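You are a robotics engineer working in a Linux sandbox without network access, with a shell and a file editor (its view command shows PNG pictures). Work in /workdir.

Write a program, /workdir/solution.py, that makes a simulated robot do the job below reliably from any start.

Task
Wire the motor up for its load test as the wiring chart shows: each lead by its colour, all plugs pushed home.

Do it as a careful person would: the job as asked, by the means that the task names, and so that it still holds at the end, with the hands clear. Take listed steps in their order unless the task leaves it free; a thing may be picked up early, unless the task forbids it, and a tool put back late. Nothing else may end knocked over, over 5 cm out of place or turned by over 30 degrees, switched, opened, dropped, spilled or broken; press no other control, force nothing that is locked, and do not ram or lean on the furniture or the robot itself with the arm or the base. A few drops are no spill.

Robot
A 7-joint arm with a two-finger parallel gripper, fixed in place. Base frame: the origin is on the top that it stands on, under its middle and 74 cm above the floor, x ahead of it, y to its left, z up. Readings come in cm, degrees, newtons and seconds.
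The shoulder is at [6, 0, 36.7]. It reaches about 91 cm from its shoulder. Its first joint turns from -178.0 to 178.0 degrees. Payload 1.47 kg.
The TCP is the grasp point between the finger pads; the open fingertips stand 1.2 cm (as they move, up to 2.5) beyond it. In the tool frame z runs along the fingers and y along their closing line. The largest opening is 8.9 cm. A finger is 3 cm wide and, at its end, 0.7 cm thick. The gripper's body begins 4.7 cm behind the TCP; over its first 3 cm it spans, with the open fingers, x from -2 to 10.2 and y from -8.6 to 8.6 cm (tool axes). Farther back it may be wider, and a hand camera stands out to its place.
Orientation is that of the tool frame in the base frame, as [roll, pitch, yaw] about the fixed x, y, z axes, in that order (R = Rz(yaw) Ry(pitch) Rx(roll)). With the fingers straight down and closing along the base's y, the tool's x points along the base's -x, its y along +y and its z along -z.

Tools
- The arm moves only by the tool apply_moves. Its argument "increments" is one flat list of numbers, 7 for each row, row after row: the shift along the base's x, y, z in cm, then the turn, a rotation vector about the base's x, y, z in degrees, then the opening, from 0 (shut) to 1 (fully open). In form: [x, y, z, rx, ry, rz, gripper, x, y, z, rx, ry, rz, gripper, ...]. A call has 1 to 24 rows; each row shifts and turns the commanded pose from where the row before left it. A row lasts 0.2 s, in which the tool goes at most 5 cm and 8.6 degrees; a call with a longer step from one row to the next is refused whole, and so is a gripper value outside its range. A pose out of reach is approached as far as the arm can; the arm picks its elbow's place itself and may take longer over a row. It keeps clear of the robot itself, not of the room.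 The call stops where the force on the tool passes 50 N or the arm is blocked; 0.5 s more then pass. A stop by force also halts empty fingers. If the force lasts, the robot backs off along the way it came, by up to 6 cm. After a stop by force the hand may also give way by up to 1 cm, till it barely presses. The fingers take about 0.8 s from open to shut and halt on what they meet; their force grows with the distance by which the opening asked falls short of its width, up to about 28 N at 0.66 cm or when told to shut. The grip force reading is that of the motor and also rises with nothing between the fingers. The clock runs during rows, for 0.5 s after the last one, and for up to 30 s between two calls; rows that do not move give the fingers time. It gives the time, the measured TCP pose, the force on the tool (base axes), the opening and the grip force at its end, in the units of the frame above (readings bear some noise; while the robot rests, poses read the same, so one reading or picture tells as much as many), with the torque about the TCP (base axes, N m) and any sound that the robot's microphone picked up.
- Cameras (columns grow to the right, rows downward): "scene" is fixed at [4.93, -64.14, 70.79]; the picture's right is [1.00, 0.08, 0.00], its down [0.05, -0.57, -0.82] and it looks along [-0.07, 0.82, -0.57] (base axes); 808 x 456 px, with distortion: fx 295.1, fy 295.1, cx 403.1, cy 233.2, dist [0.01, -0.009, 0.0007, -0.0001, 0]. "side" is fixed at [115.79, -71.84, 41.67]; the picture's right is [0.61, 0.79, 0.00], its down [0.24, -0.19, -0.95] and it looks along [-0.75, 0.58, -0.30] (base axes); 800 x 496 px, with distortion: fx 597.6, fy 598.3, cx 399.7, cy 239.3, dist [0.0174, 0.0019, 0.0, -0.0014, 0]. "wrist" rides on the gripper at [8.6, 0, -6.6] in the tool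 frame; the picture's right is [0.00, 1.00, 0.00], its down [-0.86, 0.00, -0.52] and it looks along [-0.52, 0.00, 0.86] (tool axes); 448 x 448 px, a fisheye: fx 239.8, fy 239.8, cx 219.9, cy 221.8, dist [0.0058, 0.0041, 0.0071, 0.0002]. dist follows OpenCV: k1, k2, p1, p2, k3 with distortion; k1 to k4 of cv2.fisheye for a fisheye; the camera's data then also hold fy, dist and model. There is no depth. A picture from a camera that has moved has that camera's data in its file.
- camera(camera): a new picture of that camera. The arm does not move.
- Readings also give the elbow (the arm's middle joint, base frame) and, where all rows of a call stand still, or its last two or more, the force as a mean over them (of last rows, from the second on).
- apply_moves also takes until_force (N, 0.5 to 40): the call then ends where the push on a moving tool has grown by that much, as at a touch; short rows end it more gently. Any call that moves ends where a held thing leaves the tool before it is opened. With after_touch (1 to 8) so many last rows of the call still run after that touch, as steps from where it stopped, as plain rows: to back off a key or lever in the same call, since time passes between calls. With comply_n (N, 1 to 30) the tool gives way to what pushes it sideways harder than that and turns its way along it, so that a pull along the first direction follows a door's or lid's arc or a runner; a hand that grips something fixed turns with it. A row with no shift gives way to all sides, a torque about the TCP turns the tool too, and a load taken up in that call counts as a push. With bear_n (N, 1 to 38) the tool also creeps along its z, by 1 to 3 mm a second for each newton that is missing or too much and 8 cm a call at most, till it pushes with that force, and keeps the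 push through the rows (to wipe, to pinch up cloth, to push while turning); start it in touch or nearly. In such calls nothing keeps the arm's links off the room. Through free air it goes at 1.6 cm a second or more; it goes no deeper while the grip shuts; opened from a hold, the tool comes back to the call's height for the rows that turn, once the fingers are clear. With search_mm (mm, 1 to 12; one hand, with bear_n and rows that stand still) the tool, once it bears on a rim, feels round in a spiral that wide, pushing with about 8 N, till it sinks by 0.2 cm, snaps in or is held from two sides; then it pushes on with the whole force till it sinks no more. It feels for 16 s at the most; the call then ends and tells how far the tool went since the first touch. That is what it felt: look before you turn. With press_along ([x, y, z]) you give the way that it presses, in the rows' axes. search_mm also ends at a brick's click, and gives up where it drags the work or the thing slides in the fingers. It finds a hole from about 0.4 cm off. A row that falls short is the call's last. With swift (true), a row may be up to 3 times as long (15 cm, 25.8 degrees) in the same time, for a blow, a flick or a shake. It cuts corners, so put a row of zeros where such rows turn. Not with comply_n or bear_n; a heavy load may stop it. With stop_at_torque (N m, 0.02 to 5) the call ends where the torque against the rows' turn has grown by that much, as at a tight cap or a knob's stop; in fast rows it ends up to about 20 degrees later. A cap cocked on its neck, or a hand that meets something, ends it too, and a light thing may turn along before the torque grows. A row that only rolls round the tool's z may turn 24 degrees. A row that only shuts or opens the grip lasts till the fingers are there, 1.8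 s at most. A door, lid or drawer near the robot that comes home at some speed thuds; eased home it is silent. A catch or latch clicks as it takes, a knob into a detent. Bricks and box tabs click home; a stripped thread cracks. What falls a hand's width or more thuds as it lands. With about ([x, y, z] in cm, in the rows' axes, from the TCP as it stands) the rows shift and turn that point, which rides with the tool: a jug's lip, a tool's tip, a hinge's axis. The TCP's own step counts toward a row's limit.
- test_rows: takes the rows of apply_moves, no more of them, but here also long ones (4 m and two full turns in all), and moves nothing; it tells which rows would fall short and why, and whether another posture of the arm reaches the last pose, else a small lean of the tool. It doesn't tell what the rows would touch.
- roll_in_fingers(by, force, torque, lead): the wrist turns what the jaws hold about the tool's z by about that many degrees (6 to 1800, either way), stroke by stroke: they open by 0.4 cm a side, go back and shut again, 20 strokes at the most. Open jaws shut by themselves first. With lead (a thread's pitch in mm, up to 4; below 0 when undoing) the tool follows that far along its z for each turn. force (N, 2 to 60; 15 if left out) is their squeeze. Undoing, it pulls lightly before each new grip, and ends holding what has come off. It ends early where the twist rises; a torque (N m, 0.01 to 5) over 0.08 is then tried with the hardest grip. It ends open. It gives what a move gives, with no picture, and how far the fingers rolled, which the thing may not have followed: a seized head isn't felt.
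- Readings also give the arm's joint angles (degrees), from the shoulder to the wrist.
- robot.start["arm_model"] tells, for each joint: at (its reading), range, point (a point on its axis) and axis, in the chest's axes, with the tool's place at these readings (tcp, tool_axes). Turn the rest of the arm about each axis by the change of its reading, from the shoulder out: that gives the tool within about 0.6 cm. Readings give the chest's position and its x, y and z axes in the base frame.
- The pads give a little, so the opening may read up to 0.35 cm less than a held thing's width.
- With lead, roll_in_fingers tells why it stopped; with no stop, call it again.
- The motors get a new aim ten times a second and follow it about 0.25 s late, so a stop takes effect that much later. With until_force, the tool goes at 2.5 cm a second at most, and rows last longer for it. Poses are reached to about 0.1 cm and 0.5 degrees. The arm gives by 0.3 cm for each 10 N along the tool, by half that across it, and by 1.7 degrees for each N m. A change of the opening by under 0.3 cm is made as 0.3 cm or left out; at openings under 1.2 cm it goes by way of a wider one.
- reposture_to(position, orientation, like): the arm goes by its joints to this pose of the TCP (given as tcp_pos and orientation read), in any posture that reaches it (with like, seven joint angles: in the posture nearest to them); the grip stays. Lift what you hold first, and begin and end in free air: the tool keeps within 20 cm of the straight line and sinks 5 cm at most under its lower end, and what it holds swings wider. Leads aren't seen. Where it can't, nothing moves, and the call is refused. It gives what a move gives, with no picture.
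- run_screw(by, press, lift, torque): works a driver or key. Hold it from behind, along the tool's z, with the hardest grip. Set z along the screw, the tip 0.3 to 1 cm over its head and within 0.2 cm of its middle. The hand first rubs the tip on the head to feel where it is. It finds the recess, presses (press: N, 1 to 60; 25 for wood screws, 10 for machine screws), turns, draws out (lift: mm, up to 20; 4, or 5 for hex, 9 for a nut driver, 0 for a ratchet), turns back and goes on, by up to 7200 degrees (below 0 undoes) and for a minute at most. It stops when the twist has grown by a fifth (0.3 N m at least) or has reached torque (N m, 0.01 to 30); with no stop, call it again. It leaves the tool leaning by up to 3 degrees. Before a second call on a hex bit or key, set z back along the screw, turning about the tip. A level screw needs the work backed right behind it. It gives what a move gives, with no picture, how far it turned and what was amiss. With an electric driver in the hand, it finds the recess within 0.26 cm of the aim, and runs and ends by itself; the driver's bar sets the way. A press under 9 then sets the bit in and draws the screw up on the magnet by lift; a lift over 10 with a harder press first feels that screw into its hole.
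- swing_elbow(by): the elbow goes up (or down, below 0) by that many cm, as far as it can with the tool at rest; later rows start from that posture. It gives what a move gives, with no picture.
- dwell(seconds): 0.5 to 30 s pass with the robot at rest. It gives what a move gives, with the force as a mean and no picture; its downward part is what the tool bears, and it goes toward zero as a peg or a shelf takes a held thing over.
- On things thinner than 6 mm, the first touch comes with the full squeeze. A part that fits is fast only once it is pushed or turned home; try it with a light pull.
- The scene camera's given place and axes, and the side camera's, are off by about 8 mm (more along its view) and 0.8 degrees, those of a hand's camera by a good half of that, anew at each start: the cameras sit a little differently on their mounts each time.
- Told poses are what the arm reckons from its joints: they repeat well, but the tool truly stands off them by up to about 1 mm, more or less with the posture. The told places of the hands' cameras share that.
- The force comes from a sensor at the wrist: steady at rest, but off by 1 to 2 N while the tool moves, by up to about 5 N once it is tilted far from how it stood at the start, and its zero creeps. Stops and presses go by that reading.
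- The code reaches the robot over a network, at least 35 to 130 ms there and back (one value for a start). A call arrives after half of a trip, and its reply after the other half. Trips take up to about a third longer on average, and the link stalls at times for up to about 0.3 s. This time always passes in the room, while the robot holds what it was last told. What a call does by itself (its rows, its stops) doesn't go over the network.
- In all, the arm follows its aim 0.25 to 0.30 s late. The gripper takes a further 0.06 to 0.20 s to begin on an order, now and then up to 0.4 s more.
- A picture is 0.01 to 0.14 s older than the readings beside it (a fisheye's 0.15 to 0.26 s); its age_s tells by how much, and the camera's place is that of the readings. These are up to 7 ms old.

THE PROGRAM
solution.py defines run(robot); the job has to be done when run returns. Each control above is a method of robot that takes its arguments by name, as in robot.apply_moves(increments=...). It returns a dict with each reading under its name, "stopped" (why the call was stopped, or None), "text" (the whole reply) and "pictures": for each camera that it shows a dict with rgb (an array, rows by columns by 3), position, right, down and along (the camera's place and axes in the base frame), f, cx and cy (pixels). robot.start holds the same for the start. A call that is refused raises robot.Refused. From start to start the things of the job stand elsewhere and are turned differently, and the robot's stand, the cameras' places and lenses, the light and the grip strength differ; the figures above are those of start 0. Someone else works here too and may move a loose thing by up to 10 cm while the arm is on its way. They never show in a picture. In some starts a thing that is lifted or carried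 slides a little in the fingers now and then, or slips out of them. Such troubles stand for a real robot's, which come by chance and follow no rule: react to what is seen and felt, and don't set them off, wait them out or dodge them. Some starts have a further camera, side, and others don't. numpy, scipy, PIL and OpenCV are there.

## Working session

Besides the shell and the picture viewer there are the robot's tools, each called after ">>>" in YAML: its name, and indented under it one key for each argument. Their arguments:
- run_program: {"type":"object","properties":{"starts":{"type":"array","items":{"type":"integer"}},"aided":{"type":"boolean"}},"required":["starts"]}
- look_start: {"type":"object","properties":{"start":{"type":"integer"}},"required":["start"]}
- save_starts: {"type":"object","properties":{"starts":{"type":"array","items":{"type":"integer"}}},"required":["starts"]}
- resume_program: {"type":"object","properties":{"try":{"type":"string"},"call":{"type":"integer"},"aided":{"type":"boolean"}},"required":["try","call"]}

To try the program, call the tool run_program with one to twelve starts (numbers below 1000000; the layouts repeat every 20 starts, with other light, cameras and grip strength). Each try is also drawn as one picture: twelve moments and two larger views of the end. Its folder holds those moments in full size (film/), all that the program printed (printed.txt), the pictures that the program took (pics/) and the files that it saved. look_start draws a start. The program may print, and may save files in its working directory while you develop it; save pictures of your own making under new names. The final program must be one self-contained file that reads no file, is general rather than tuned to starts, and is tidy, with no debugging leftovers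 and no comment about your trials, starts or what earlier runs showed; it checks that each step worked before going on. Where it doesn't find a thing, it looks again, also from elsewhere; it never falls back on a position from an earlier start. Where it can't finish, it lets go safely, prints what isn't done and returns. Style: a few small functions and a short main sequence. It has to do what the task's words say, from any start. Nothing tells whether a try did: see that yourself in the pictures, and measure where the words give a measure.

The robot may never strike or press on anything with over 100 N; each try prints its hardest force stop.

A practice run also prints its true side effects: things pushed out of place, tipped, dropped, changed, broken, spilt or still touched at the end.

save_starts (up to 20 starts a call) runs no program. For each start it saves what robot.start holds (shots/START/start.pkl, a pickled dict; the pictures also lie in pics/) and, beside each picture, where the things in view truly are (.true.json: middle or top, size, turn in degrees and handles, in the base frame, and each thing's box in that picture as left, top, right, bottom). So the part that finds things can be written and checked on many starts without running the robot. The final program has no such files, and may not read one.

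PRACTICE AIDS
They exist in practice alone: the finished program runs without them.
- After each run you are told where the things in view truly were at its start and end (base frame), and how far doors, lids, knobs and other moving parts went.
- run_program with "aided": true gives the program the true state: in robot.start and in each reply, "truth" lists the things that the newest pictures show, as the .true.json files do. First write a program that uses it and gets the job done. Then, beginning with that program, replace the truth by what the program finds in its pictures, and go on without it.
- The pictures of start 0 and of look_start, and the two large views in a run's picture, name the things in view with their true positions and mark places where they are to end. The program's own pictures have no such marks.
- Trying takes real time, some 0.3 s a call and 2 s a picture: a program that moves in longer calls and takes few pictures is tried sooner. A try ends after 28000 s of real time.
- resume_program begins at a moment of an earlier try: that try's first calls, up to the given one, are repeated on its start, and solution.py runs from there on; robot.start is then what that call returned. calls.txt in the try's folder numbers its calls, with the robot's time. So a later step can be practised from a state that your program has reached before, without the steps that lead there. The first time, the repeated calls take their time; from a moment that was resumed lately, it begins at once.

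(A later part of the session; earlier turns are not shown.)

View /workdir/view/a.png

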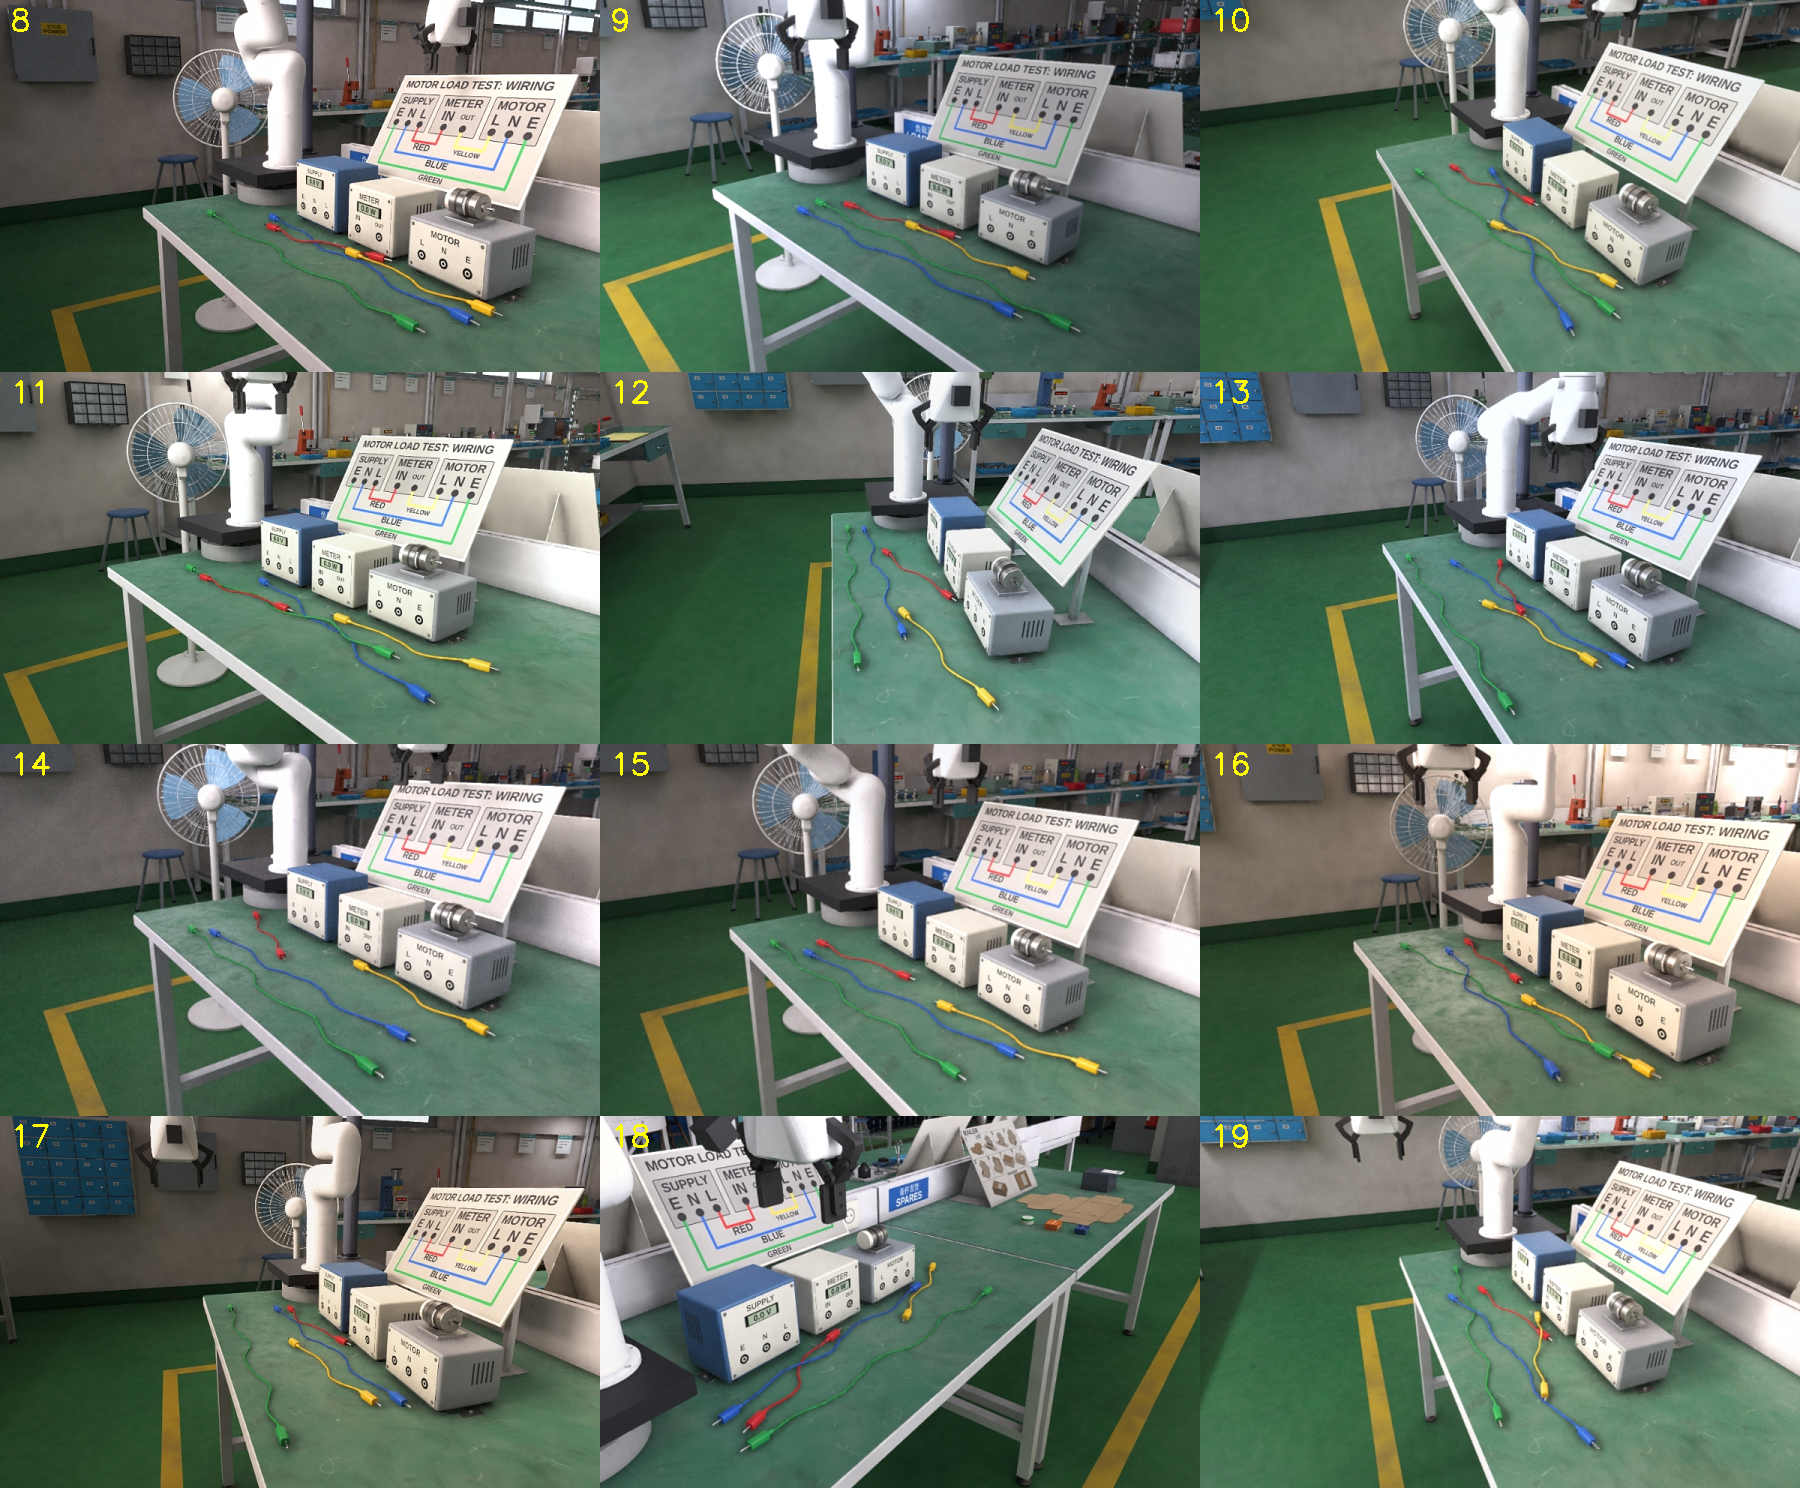

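```bash
cd /workdir; python3 -c "
import pickle, numpy as np
for s in range(20):
    d=pickle.load(open(f'shots/{s}/start.pkl','rb'))
    print(s,d['joint angles'],d['elbow'],d['chest position'],d['arm_model']['point'][0], d['finger_gap'])
"
cat > solution.py <<'EOF'
import pickle, numpy as np
from scipy.spatial.transform import Rotation as Rot

LOG=[]
def R_of(r): return Rot.from_euler('xyz', r['orientation'], degrees=True).as_matrix()
def tool(yaw, tilt):
    f=np.array([np.cos(np.radians(yaw)),np.sin(np.radians(yaw)),0]); u=np.array([0,0,1.]); t=np.radians(tilt)
    z=f*np.sin(t)-u*np.cos(t); x=-f*np.cos(t)-u*np.sin(t)
    return np.column_stack([x,np.cross(z,x),z])
def go(robot,r,p,R,g):
    d=np.array(p)-r['tcp_pos']; w=Rot.from_matrix(R@R_of(r).T).as_rotvec(degrees=True)
    n=int(max(np.linalg.norm(d)/4,np.linalg.norm(w)/8))+1
    r=robot.apply_moves(increments=[float(v) for v in [*(d/n),*(w/n),g]]*n)
    print(r['text'], list(r['pictures']))
    return r
def snap(robot,name,cams=('wrist',)):
    for c in cams:
        r=robot.camera(camera=c); LOG.append((name,c,r))
    return r
def run(robot):
    r=robot.start
    r=go(robot,r,[42,-15,38],R_of(r),1)
    R=tool(90,0)
    e=Rot.from_matrix(R).as_euler('xyz',degrees=True)
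    r=robot.reposture_to(position=[45,-15,30],orientation=[float(v) for v in e],like=[-20,0,0,120,0,60,70])
    print(r['text'])
    snap(robot,'a',('wrist','side','scene'))
    for x in (30,47,65):
        r=go(robot,r,[x,-14,12],tool(90,15),1); snap(robot,'b')
    for x in (65,47,30):
        r=go(robot,r,[x,-10,6],tool(90,15),0.15); snap(robot,'c',('wrist','side'))
    r=go(robot,r,[45,-15,25],tool(90,0),1)
    r=go(robot,r,[59,-25.6,15],tool(200,0),1)
    r=go(robot,r,[59,-25.6,4],tool(231,0),1); snap(robot,'d',('wrist','side'))
    r=go(robot,r,[59,-25.6,4],tool(231,15),0.3); snap(robot,'d',('wrist','side'))
    r=go(robot,r,[59,-25.6,4],tool(170,0),1); snap(robot,'d',('wrist','side'))
    r=go(robot,r,[28,-20,20],tool(150,0),1); snap(robot,'e',('wrist','side'))
    print(robot.test_rows(increments=[70,0,0,0,0,0,1]))
    pickle.dump(LOG,open('log.pkl','wb'))
EOF
```

```text
0 [55.1, -12.7, -24.0, 127.8, -5.8, 64.1, -145.6] [6.71, -2.7, 66.31] [0.01, -0.01, 36.68] [6.0, 0.0, 0.0] 8.88
1 [85.2, 59.5, -112.6, 126.1, 52.8, 88.2, 133.4] [12.91, 23.7, 53.29] [0.02, 0.0, 36.68] [6.0, 0.0, 0.0] 8.88
2 [-49.2, -15.8, 5.4, 127.2, 1.6, 68.5, 135.5] [4.49, 2.61, 66.28] [0.0, 0.01, 36.7] [6.0, 0.0, 0.0] 8.88
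3 [-76.8, -7.2, 3.3, 116.7, 0.4, 70.4, 106.2] [6.59, -1.4, 66.41] [0.01, -0.01, 36.69] [6.0, 0.0, 0.0] 8.88
4 [-100.7, -50.5, 65.4, 123.5, 44.8, 85.3, 128.8] [14.6, 20.01, 57.0] [-0.01, 0.02, 36.69] [6.0, 0.0, 0.0] 8.88
5 [-107.1, -49.9, 69.1, 127.0, 46.4, 80.3, 121.9] [16.91, 18.79, 57.0] [-0.0, -0.0, 36.71] [6.0, 0.0, 0.0] 8.87
6 [-59.4, -2.7, 0.3, 112.3, 0.0, 70.4, 120.8] [8.01, -3.3, 66.2] [0.0, 0.02, 36.71] [6.0, 0.0, 0.0] 8.88
7 [89.5, -41.6, -62.2, 127.1, -37.1, 78.4, -136.6] [10.51, -17.71, 60.21] [0.0, 0.01, 36.7] [6.0, 0.0, 0.0] 8.87
8 [102.0, -24.9, -68.5, 117.8, -24.1, 73.3, -137.3] [13.0, -9.3, 64.1] [0.0, -0.0, 36.71] [6.0, 0.0, 0.0] 8.88
9 [-43.3, -12.2, 6.8, 123.8, 1.5, 68.4, 142.8] [5.6, 1.21, 66.4] [-0.01, -0.01, 36.72] [6.0, 0.0, 0.0] 8.89
10 [63.8, -37.6, -36.9, 132.0, -21.8, 80.4, -143.1] [2.41, -14.41, 62.51] [-0.0, -0.01, 36.72] [6.0, 0.0, 0.0] 8.89
11 [-45.1, -18.8, 15.3, 121.5, 5.0, 76.7, 148.2] [3.7, 4.29, 66.09] [0.01, 0.0, 36.69] [6.0, 0.0, 0.0] 8.89
12 [88.3, -37.3, -70.4, 119.8, -35.7, 77.4, -148.6] [10.48, -16.5, 61.1] [0.0, 0.0, 36.7] [6.0, 0.0, 0.0] 8.88
13 [84.1, 61.4, -111.6, 127.0, 54.7, 88.3, 132.0] [13.41, 24.2, 52.41] [0.01, -0.0, 36.68] [6.0, 0.0, 0.0] 8.87
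14 [103.8, -54.8, -73.4, 108.3, -51.6, 92.3, -141.9] [16.4, -21.21, 54.77] [0.01, 0.02, 36.69] [6.0, 0.0, 0.0] 8.88
15 [78.3, -53.4, -50.8, 133.2, -38.5, 87.8, -136.1] [5.61, -21.9, 56.79] [-0.01, -0.01, 36.7] [6.0, 0.0, 0.0] 8.87
16 [-46.7, -2.7, 2.4, 109.6, 0.1, 73.1, 135.6] [8.82, -2.7, 66.19] [0.01, 0.0, 36.71] [6.0, 0.0, 0.0] 8.87
17 [-71.8, -5.1, 1.8, 117.1, 0.2, 67.9, 109.9] [7.02, -2.51, 66.4] [0.01, 0.01, 36.69] [6.0, 0.0, 0.0] 8.88
18 [-73.0, -24.8, 4.2, 133.0, 1.8, 71.7, 110.2] [4.18, 7.3, 65.51] [-0.0, 0.0, 36.72] [6.0, 0.0, 0.0] 8.87
19 [-72.7, -16.6, 5.4, 124.6, 1.6, 71.9, 112.0] [5.5, 3.4, 66.29] [0.0, 0.01, 36.7] [6.0, 0.0, 0.0] 8.89
```

>>> run_program:
  starts: [0]

```text
start 0: the program ran to its end; ended at 17 s after 35 calls; force stops 14, the hardest at 74 N; side effects: none; picture: runs/002_start0/film.png
truly, at the start (base frame, cm): red test lead middle [33.2, -12.0, 0.3]; red test plug middle [18.9, -7.8, 0.7], turned 175.0 degrees; red test plug middle [47.5, -16.2, 0.7], turned 125.0 degrees; yellow test lead middle [70.2, -17.7, 0.6]; yellow test plug middle [58.9, -25.6, 0.7], turned 51.0 degrees; yellow test plug middle [84.6, -14.8, 0.7], turned 157.0 degrees; blue test lead middle [55.0, -15.1, 0.3]; blue test plug middle [26.2, -9.1, 0.7], turned 139.0 degrees; blue test plug middle [83.6, -20.8, 0.7], turned -159.0 degrees; green test lead middle [42.8, -20.8, 0.3]; green test plug middle [9.4, -26.7, 0.7], turned -155.0 degrees; green test plug middle [76.2, -14.8, 0.7], turned 14.0 degrees
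truly, at the end (base frame, cm): red test lead middle [33.2, -12.0, 0.3]; red test plug middle [18.9, -7.8, 0.7], turned 175.0 degrees; red test plug middle [47.5, -16.2, 0.7], turned 125.0 degrees; yellow test lead middle [70.2, -17.7, 0.6]; yellow test plug middle [58.9, -25.6, 0.7], turned 51.0 degrees; yellow test plug middle [84.6, -14.8, 0.7], turned 157.0 degrees; blue test lead middle [55.0, -15.1, 0.3]; blue test plug middle [26.2, -9.1, 0.7], turned 139.0 degrees; blue test plug middle [83.6, -20.8, 0.7], turned -159.0 degrees; green test lead middle [42.8, -20.8, 0.3]; green test plug middle [9.4, -26.7, 0.7], turned -155.0 degrees; green test plug middle [76.2, -14.8, 0.7], turned 14.0 degrees
02, 36.68]
chest axes: [[1.0, -0.0003, 0.0], [0.0003, 1.0, 0.0], [0.0, 0.0, 1.0]]
stops so far: 11, the hardest at 73 N
stopped in row 3: the force on the tool passed its limit at 64 N (the readings are from after the stop); the commanded pose is now the measured one []
time_s: 14.4
tcp_pos: [44.12, 19.55, 32.65]
orientation: [173.0, 15.5, -162.7]
contact_force: [0.1, 0.8, 1.0]
ft_torque: [0.03, 0.03, -0.04]
finger_gap: 8.93
finger_force: 0.2
joint angles: [77.4, -28.5, -48.7, 140.4, -25.1, 44.7, -153.3]
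elbow: [7.49, -11.62, 64.1]
joints allow a turn about the tool's z of: [360.0, -50.0]
chest position: [0.02, -0.02, 36.68]
chest axes: [[1.0, -0.0003, 0.0], [0.0003, 1.0, 0.0], [0.0, 0.0, 1.0]]
stops so far: 12, the hardest at 74 N
stopped in row 3: the force on the tool passed its limit at 74 N (the readings are from after the stop); the commanded pose is now the measured one []
time_s: 15.6
tcp_pos: [44.61, 19.94, 32.65]
orientation: [173.7, 16.8, -156.1]
contact_force: [1.5, 2.4, 0.4]
ft_torque: [-0.05, 0.07, -0.1]
finger_gap: 8.88
finger_force: 0.1
joint angles: [79.7, -28.6, -51.3, 139.8, -25.1, 43.6, -160.1]
elbow: [8.0, -11.71, 64.0]
joints allow a turn about the tool's z of: [360.0, -40.0]
chest position: [0.01, -0.02, 36.68]
chest axes: [[1.0, -0.0002, 0.0], [0.0002, 1.0, 0.0], [0.0, 0.0, 1.0]]
stops so far: 13, the hardest at 74 N
stopped in row 3: the force on the tool passed its limit at 55 N (the readings are from after the stop); the commanded pose is now the measured one []
time_s: 16.8
tcp_pos: [44.78, 20.07, 32.65]
orientation: [174.6, 17.5, -154.0]
contact_force: [0.5, 2.0, -0.2]
ft_torque: [-0.04, 0.01, -0.09]
finger_gap: 8.88
finger_force: 0.3
joint angles: [80.0, -28.5, -51.4, 139.9, -25.8, 43.1, -161.5]
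elbow: [8.11, -11.61, 64.01]
joints allow a turn about the tool's z of: [360.0, -40.0]
chest position: [0.01, -0.01, 36.68]
chest axes: [[1.0, 0.0, 0.0], [0.0, 1.0, 0.0], [0.0, 0.0, 1.0]]
stops so far: 14, the hardest at 74 N
stopped in row 2: the force on the tool passed its limit at 50 N (the readings are from after the stop); the commanded pose is now the measured one []
{'stopped': None, 'text': 'would fall short: row 1 (row 1: joint 7 at its end (1 is at the shoulder); short by 36.0 cm and 0.0 degrees; no clear posture reaches the last pose from here)', 'would fall short': 'row 1 (row 1: joint 7 at its end (1 is at the shoulder); short by 36.0 cm and 0.0 degrees; no clear posture reaches the last pose from here)', 'pictures': {}}
```

View /workdir/runs/002_start0/film.png

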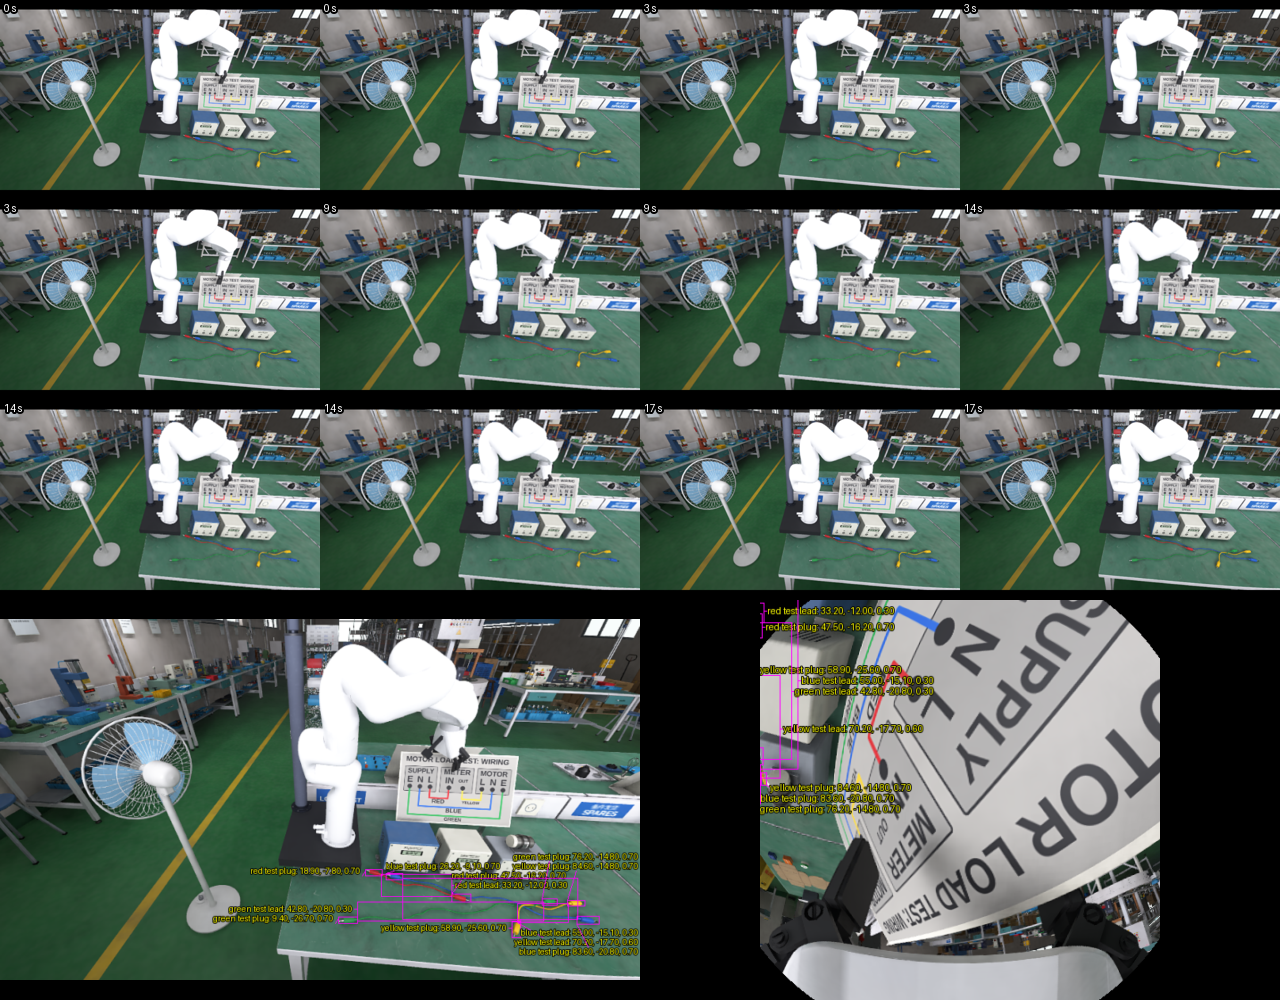

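```bash
cd /workdir; ls runs/002_start0 runs/002_start0/film; head -40 runs/002_start0/printed.txt; head -5 runs/002_start0/calls.txt | cut -c1-200
```

```text
runs/002_start0:
calls.txt
film
film.png
log.pkl
pics
printed.txt
solution.py

runs/002_start0/film:
00_0s.png
01_0s.png
02_3s.png
03_3s.png
04_3s.png
05_9s.png
06_9s.png
07_14s.png
08_14s.png
09_14s.png
10_17s.png
11_17s.png
time_s: 1.0
tcp_pos: [41.6, 18.45, 33.53]
orientation: [-179.8, -0.2, -180.0]
contact_force: [-0.4, 3.6, -2.5]
ft_torque: [-0.17, 0.05, 0.07]
finger_gap: 8.88
finger_force: 0.1
joint angles: [54.1, -14.5, -24.7, 129.3, -6.7, 64.4, -146.9]
elbow: [6.21, -3.51, 66.3]
joints allow a turn about the tool's z of: [330.0, -30.0]
chest position: [0.01, -0.01, 36.68]
chest axes: [[1.0, 0.0, 0.0], [0.0, 1.0, -0.0001], [0.0, 0.0001, 1.0]]
stops so far: 1, the hardest at 50 N
stopped in row 2: the force on the tool passed its limit at 50 N (the readings are from after the stop); the commanded pose is now the measured one []
time_s: 2.5
tcp_pos: [40.88, 18.84, 33.5]
orientation: [-179.5, 0.5, 168.2]
contact_force: [-0.8, 1.2, 0.2]
ft_torque: [-0.02, 0.02, 0.04]
finger_gap: 8.88
finger_force: 0.4
joint angles: [52.4, -15.4, -21.8, 130.5, -7.1, 64.1, -133.8]
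elbow: [5.71, -3.59, 66.19]
chest position: [0.02, -0.02, 36.68]
chest axes: [[1.0, -0.0002, 0.0], [0.0002, 1.0, 0.0], [0.0, 0.0, 1.0]]
stops so far: 2, the hardest at 59 N
stopped: the force on the tool passed its limit at 59 N (the readings are from after the stop); the commanded pose is now the measured one
time_s: 3.9
tcp_pos: [41.31, 18.71, 33.28]
orientation: [178.6, 2.1, 172.7]
contact_force: [0.8, 2.9, -0.3]
ft_torque: [-0.11, 0.03, 0.0]
finger_gap: 8.88
finger_force: 0.0
joint angles: [52.4, -16.7, -22.6, 132.4, -7.5, 60.8, -138.6]
elbow: [5.3, -4.21, 66.18]
joints allow a turn about the tool's z of: [330.0, -40.0]
chest position: [0.01, -0.01, 36.68]
chest axes: [[1.0, 0.0, 0.0], [0.0, 1.0, 0.0], [0.0, 0.0, 1.0]]
stops so far: 3, the hardest at 59 N
1 1.0 s apply_moves
2 2.5 s reposture_to
3 2.6 s camera
4 2.7 s camera
5 2.8 s camera
```

```bash
cd /workdir
python3 - <<'EOF'
s=open('/workdir/solution.py').read()
s=s.replace("""    print(r['text'], list(r['pictures']))
""","""    print(r['tcp_pos'],r['orientation'],r['joint angles'],r['contact_force'],r['finger_gap'],r['stopped'], list(r['pictures']))
    if r['stopped']:
        pickle.dump(LOG,open('log.pkl','wb')); raise SystemExit
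""")
s=s.replace("""    r=go(robot,r,[42,-15,38],R_of(r),1)
""","""    r=go(robot,r,[*r['tcp_pos'][:2],44],R_of(r),1)
    r=go(robot,r,[42,-15,44],R_of(r),1)
""")
s=s.replace("print(r['text'])","print(r['text'],list(r))")
open('/workdir/solution.py','w').write(s)
EOF
```

```text
(no output)
```

>>> run_program:
  starts: [0]

```text
start 0: the program ran to its end; ended at 36 s after 36 calls; force stops 0; side effects: none; picture: runs/003_start0/film.png
truly, at the start (base frame, cm): red test lead middle [33.2, -12.0, 0.3]; red test plug middle [18.9, -7.8, 0.7], turned 175.0 degrees; red test plug middle [47.5, -16.2, 0.7], turned 125.0 degrees; yellow test lead middle [70.2, -17.7, 0.6]; yellow test plug middle [58.9, -25.6, 0.7], turned 51.0 degrees; yellow test plug middle [84.6, -14.8, 0.7], turned 157.0 degrees; blue test lead middle [55.0, -15.1, 0.3]; blue test plug middle [26.2, -9.1, 0.7], turned 139.0 degrees; blue test plug middle [83.6, -20.8, 0.7], turned -159.0 degrees; green test lead middle [42.8, -20.8, 0.3]; green test plug middle [9.4, -26.7, 0.7], turned -155.0 degrees; green test plug middle [76.2, -14.8, 0.7], turned 14.0 degrees
truly, at the end (base frame, cm): red test lead middle [33.2, -12.0, 0.3]; red test plug middle [18.9, -7.8, 0.7], turned 175.0 degrees; red test plug middle [47.5, -16.2, 0.7], turned 125.0 degrees; yellow test lead middle [70.2, -17.7, 0.6]; yellow test plug middle [58.9, -25.6, 0.7], turned 51.0 degrees; yellow test plug middle [84.6, -14.8, 0.7], turned 157.0 degrees; blue test lead middle [55.0, -15.1, 0.3]; blue test plug middle [26.2, -9.1, 0.7], turned 139.0 degrees; blue test plug middle [83.6, -20.8, 0.7], turned -159.0 degrees; green test lead middle [42.8, -20.8, 0.3]; green test plug middle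 [9.4, -26.7, 0.7], turned -155.0 degrees; green test plug middle [76.2, -14.8, 0.7], turned 14.0 degrees
 [-179.8, -0.1, 179.8] [54.8, -14.6, -21.9, 112.5, -5.5, 81.3, -145.4] [0.0, 0.4, -0.1] 8.88 None []
[42.02, -14.96, 44.06] [-179.8, -0.1, 179.8] [58.4, -42.3, -55.5, 113.4, -33.9, 93.5, -170.7] [0.0, 0.3, 0.1] 8.88 None []
time_s: 9.9
tcp_pos: [45.03, -14.94, 30.02]
orientation: [179.9, 0.2, -90.1]
contact_force: [0.2, 0.2, 0.1]
ft_torque: [-0.03, 0.04, -0.01]
finger_gap: 8.88
finger_force: 0.0
joint angles: [-22.6, -8.0, 1.5, 130.2, 0.4, 57.9, 68.8]
elbow: [7.1, -0.31, 66.4]
chest position: [0.01, -0.01, 36.68]
chest axes: [[1.0, 0.0, 0.0], [0.0, 1.0, 0.0], [0.0, 0.0, 1.0]] ['stopped', 'text', 'time_s', 'tcp_pos', 'orientation', 'contact_force', 'ft_torque', 'finger_gap', 'finger_force', 'joint angles', 'elbow', 'chest position', 'chest axes', 'pictures']
[30.02, -13.99, 11.97] [179.9, 14.8, -90.2] [-25.0, -2.2, -11.0, 159.8, 21.4, 33.1, 35.1] [0.3, 0.0, -0.1] 8.88 None []
[47.05, -14.02, 12.09] [-179.8, 14.9, -89.7] [-18.1, 19.0, -5.5, 130.3, 24.9, 39.5, 45.8] [-0.3, 0.0, 0.0] 8.88 None []
[64.94, -13.97, 11.92] [180.0, 14.9, -89.9] [-15.5, 44.6, -2.9, 87.4, 20.1, 54.4, 59.5] [0.3, 0.1, 0.0] 8.88 None []
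[65.03, -10.05, 6.01] [-179.9, 15.3, -90.1] [-12.9, 49.6, -1.2, 89.7, 22.1, 46.5, 60.2] [0.1, 0.1, 0.2] 1.32 None []
[46.92, -9.96, 6.02] [179.9, 14.8, -90.2] [-18.1, 26.7, 0.8, 132.6, 29.8, 28.5, 45.6] [0.5, 0.4, -0.2] 1.32 None []
[30.02, -9.99, 6.04] [-179.8, 15.0, -89.8] [-28.2, 10.8, 3.4, 161.2, 43.0, 19.3, 23.0] [0.0, 0.2, 0.1] 1.32 None []
[45.01, -15.05, 24.97] [179.6, 0.2, -89.8] [-22.1, -3.5, 0.9, 134.4, 0.1, 49.5, 68.6] [0.1, 0.1, -0.3] 8.88 None []
[59.06, -25.6, 15.03] [-179.5, 0.2, 20.0] [-35.6, 36.0, 11.5, 97.7, -8.9, 47.7, -40.2] [-0.2, 0.1, 0.1] 8.88 None []
[58.94, -25.57, 4.05] [180.0, -0.3, 50.8] [-38.6, 49.2, 14.2, 96.8, -17.8, 36.1, -65.5] [0.0, 0.0, 0.4] 8.88 None []
[59.02, -25.62, 4.02] [179.5, 15.2, 50.9] [-25.4, 51.1, 4.5, 90.8, -26.1, 45.3, -53.8] [0.0, 0.1, 0.1] 2.68 None []
[59.0, -25.62, 3.99] [-179.8, 0.0, -10.2] [-28.0, 48.2, 2.4, 96.9, -2.7, 34.9, -14.0] [0.2, 0.0, 0.0] 8.88 None []
[28.04, -19.97, 19.98] [179.9, 0.0, -29.8] [-39.6, -21.4, -2.8, 161.4, -1.7, 40.0, -11.0] [0.1, 0.2, 0.0] 8.88 None []
{'stopped': None, 'text': 'would fall short: row 1 (row 1: the arm is stretched; short by 22.9 cm and 0.0 degrees; no clear posture reaches the last pose from here)', 'would fall short': 'row 1 (row 1: the arm is stretched; short by 22.9 cm and 0.0 degrees; no clear posture reaches the last pose from here)', 'pictures': {}}
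```

```bash
cd /workdir; cat > mont.py <<'EOF'
import numpy as np, cv2
def montage(ims, cols, path='/workdir/view/a.png', scale=1, labels=None):
    h=max(i.shape[0] for i in ims); w=max(i.shape[1] for i in ims)
    out=[]
    for k,i in enumerate(ims):
        if i.ndim==2: i=np.dstack([i]*3)
        i=cv2.copyMakeBorder(np.ascontiguousarray(i).astype(np.uint8),0,h-i.shape[0],0,w-i.shape[1],0)
        if scale!=1: i=cv2.resize(i,None,fx=scale,fy=scale,interpolation=cv2.INTER_CUBIC if scale>1 else cv2.INTER_AREA)
        cv2.putText(i,str(labels[k] if labels else k),(4,16),0,0.5,(255,0,255),2 if not labels else 1)
        out.append(i)
    while len(out)%cols: out.append(np.zeros_like(out[0]))
    cv2.imwrite(path,np.vstack([np.hstack(out[i:i+cols]) for i in range(0,len(out),cols)])[:,:,::-1])
EOF
python3 -c "
import pickle; from mont import *
L=pickle.load(open('runs/003_start0/log.pkl','rb'))
montage([r['pictures']['wrist']['rgb'] for n,c,r in L if c=='wrist'],4)
montage([r['pictures']['side']['rgb'] for n,c,r in L if c=='side'][1:7],2,'view/b.png')
print(L[0][2].keys())
"
```

```text
dict_keys(['stopped', 'text', 'taken', 'pictures'])
```

View /workdir/view/a.png

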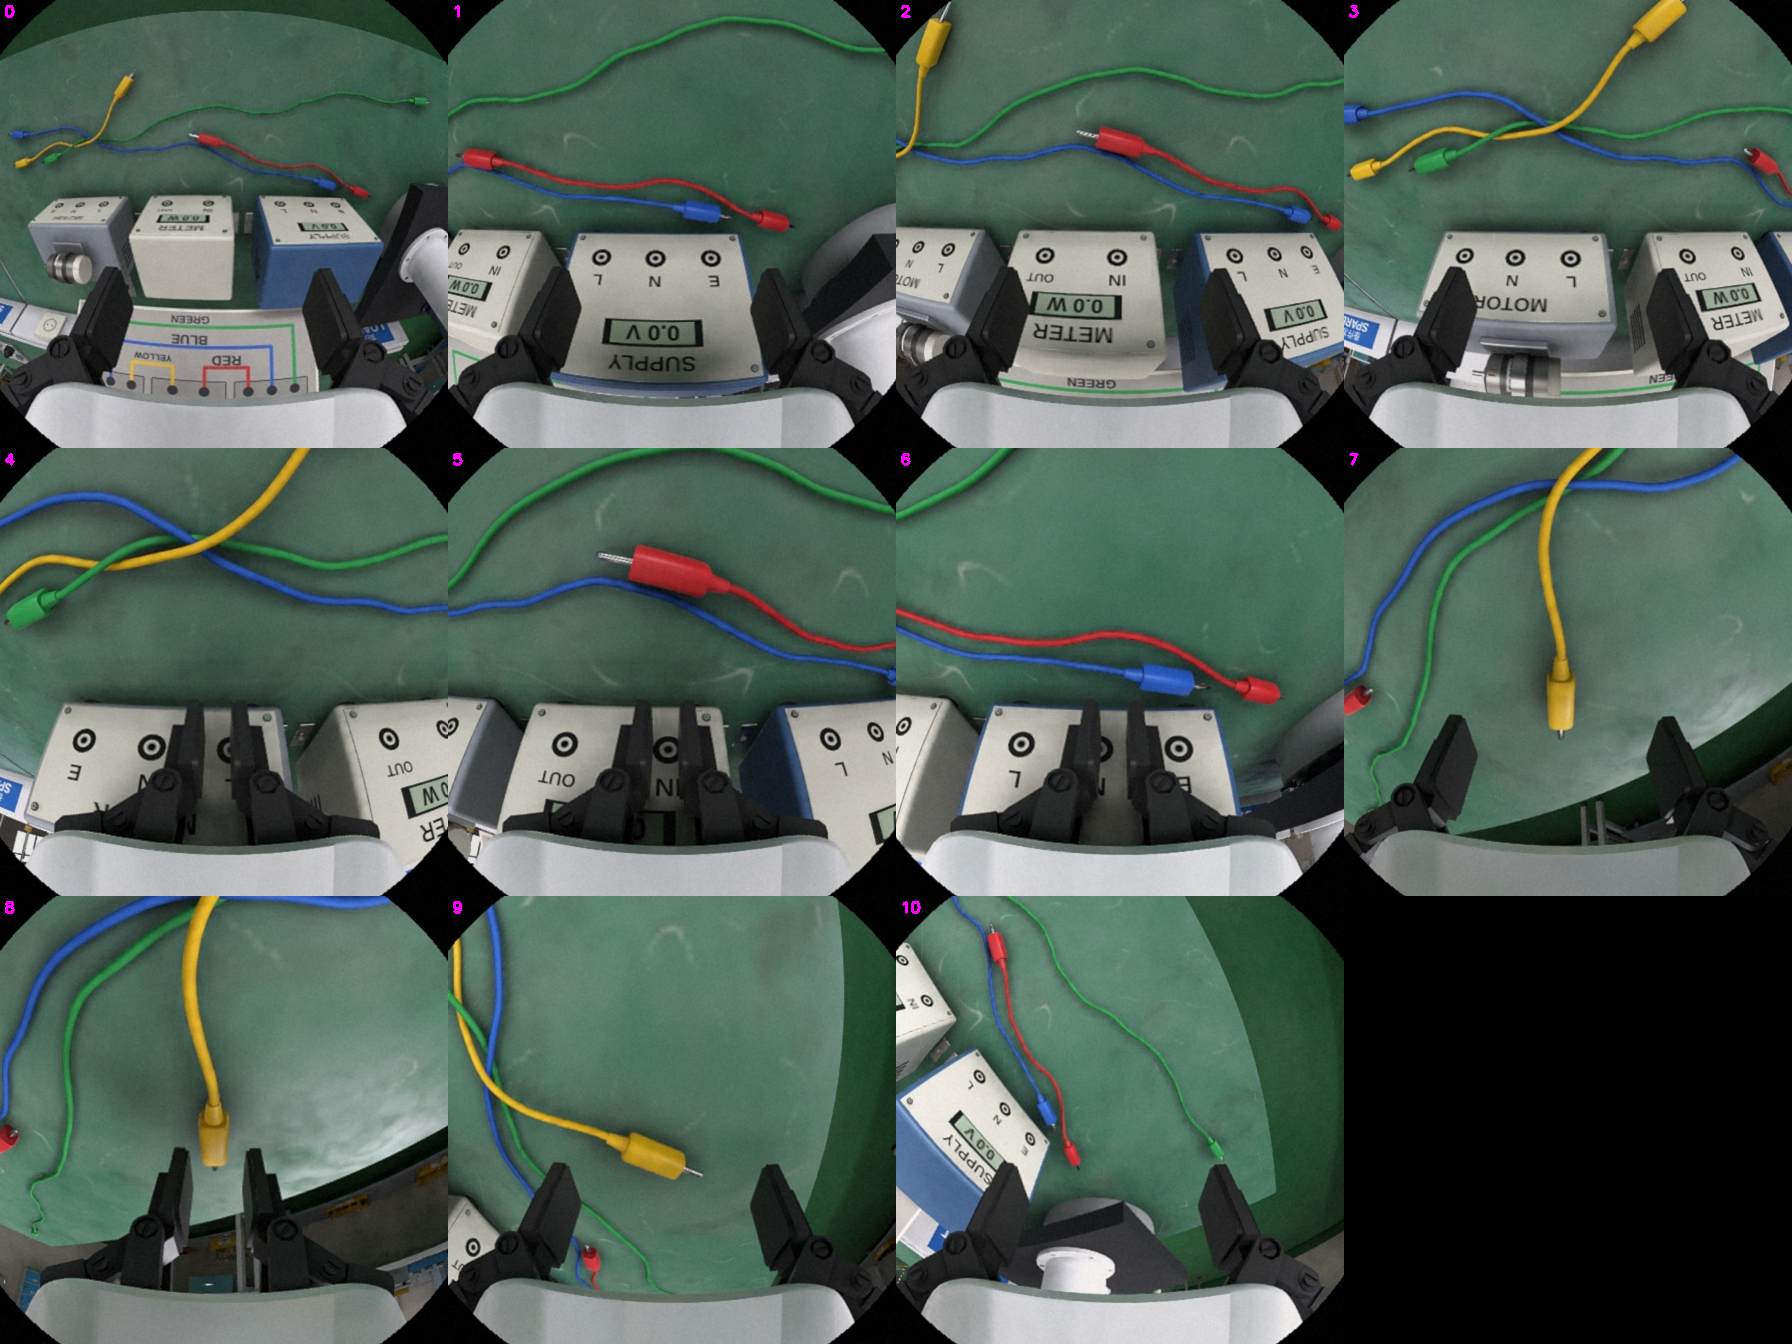

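View /workdir/view/b.png

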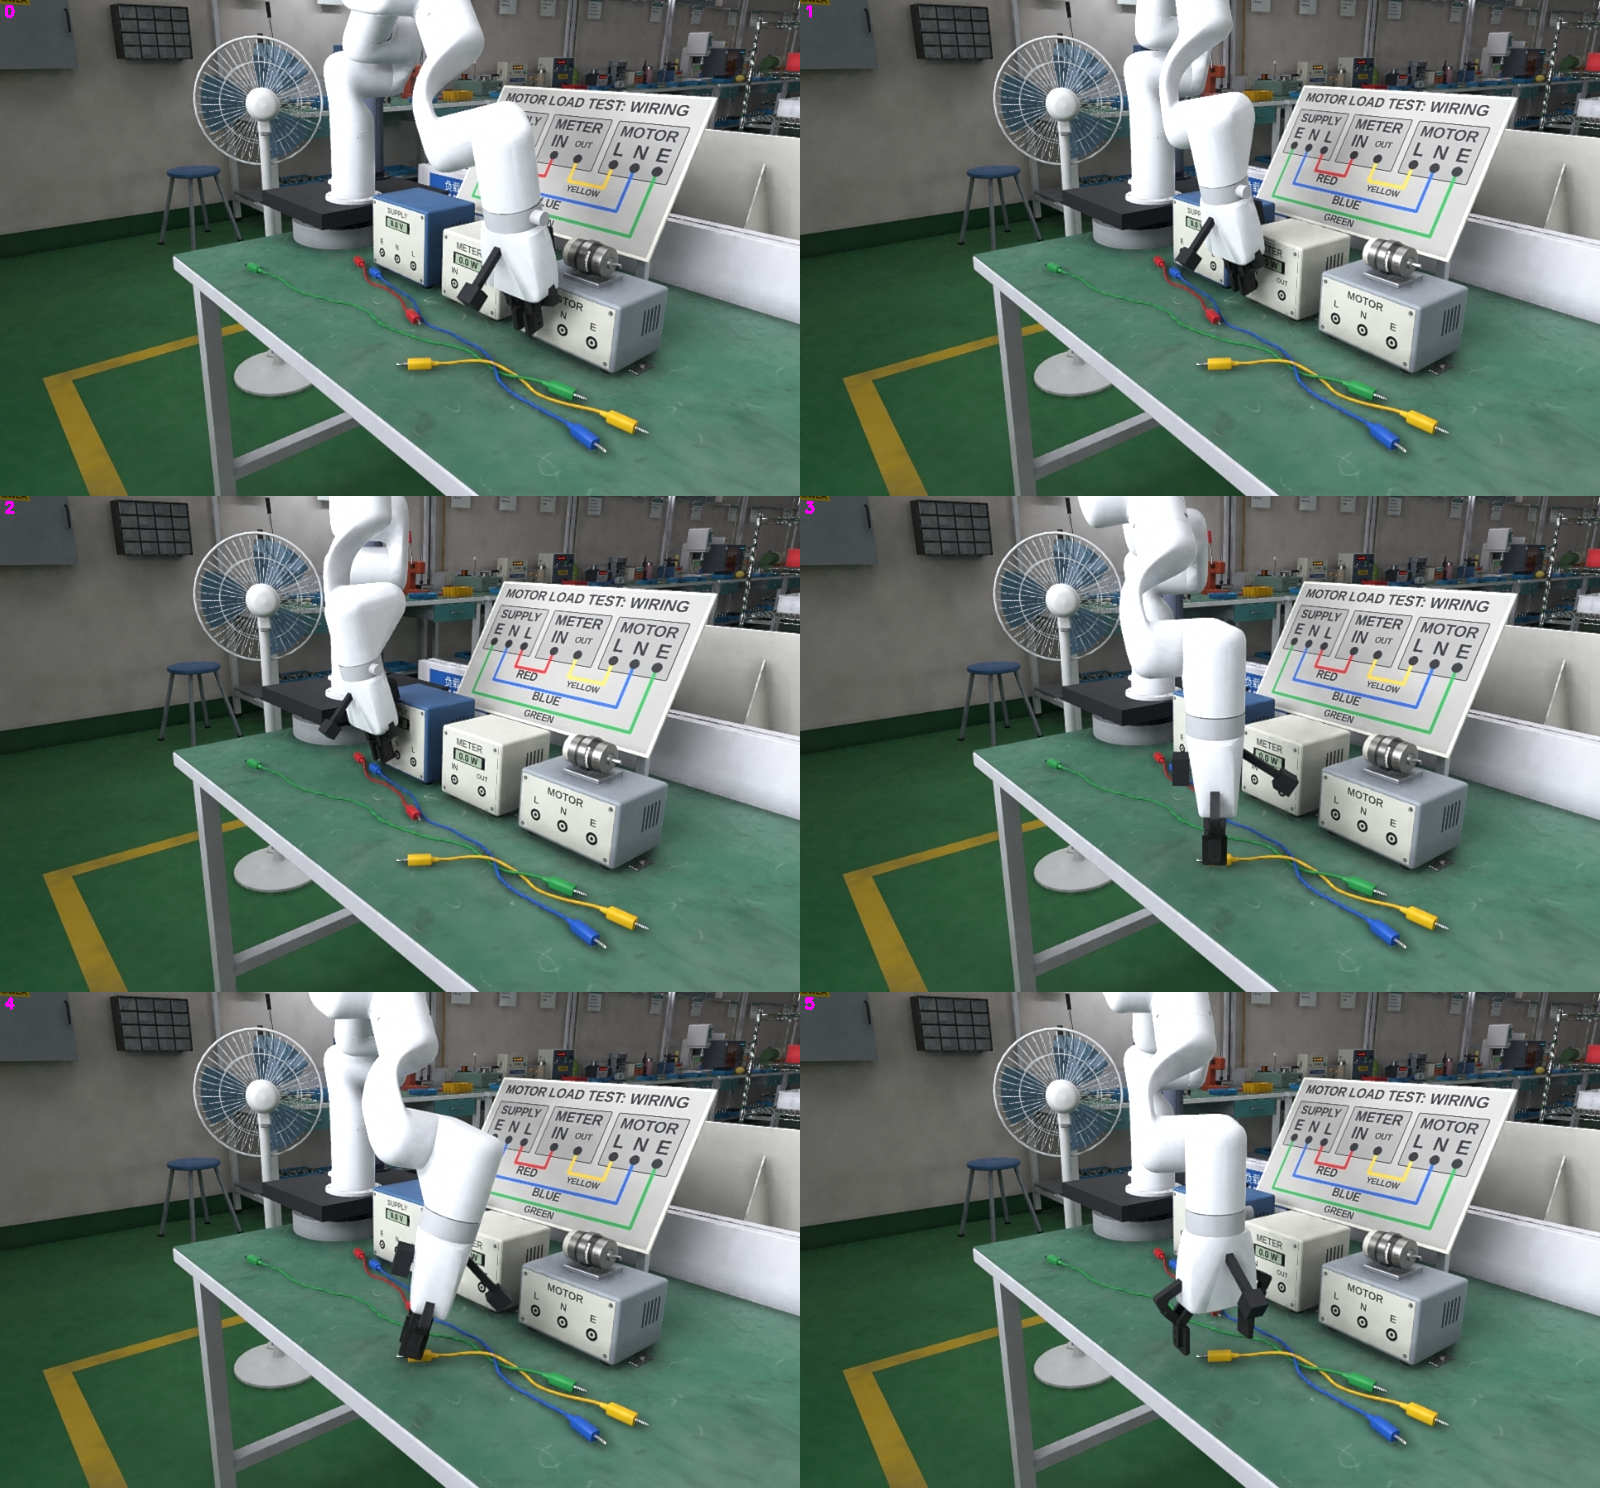

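```bash
cd /workdir; python3 -c "
import pickle; from mont import *
L=pickle.load(open('runs/003_start0/log.pkl','rb'))
W=[r['pictures']['wrist']['rgb'] for n,c,r in L if c=='wrist']
print(L[0][2]['text'],L[0][2]['taken'])
def cr(i,x,y,s=70): return W[i][y-s:y+s,x-s:x+s]
montage([cr(5,215,120),cr(9,210,255),cr(7,215,245),cr(8,215,240),cr(4,110,290),cr(1,200,260)],3,scale=4)
"
```

```text
taken 
```

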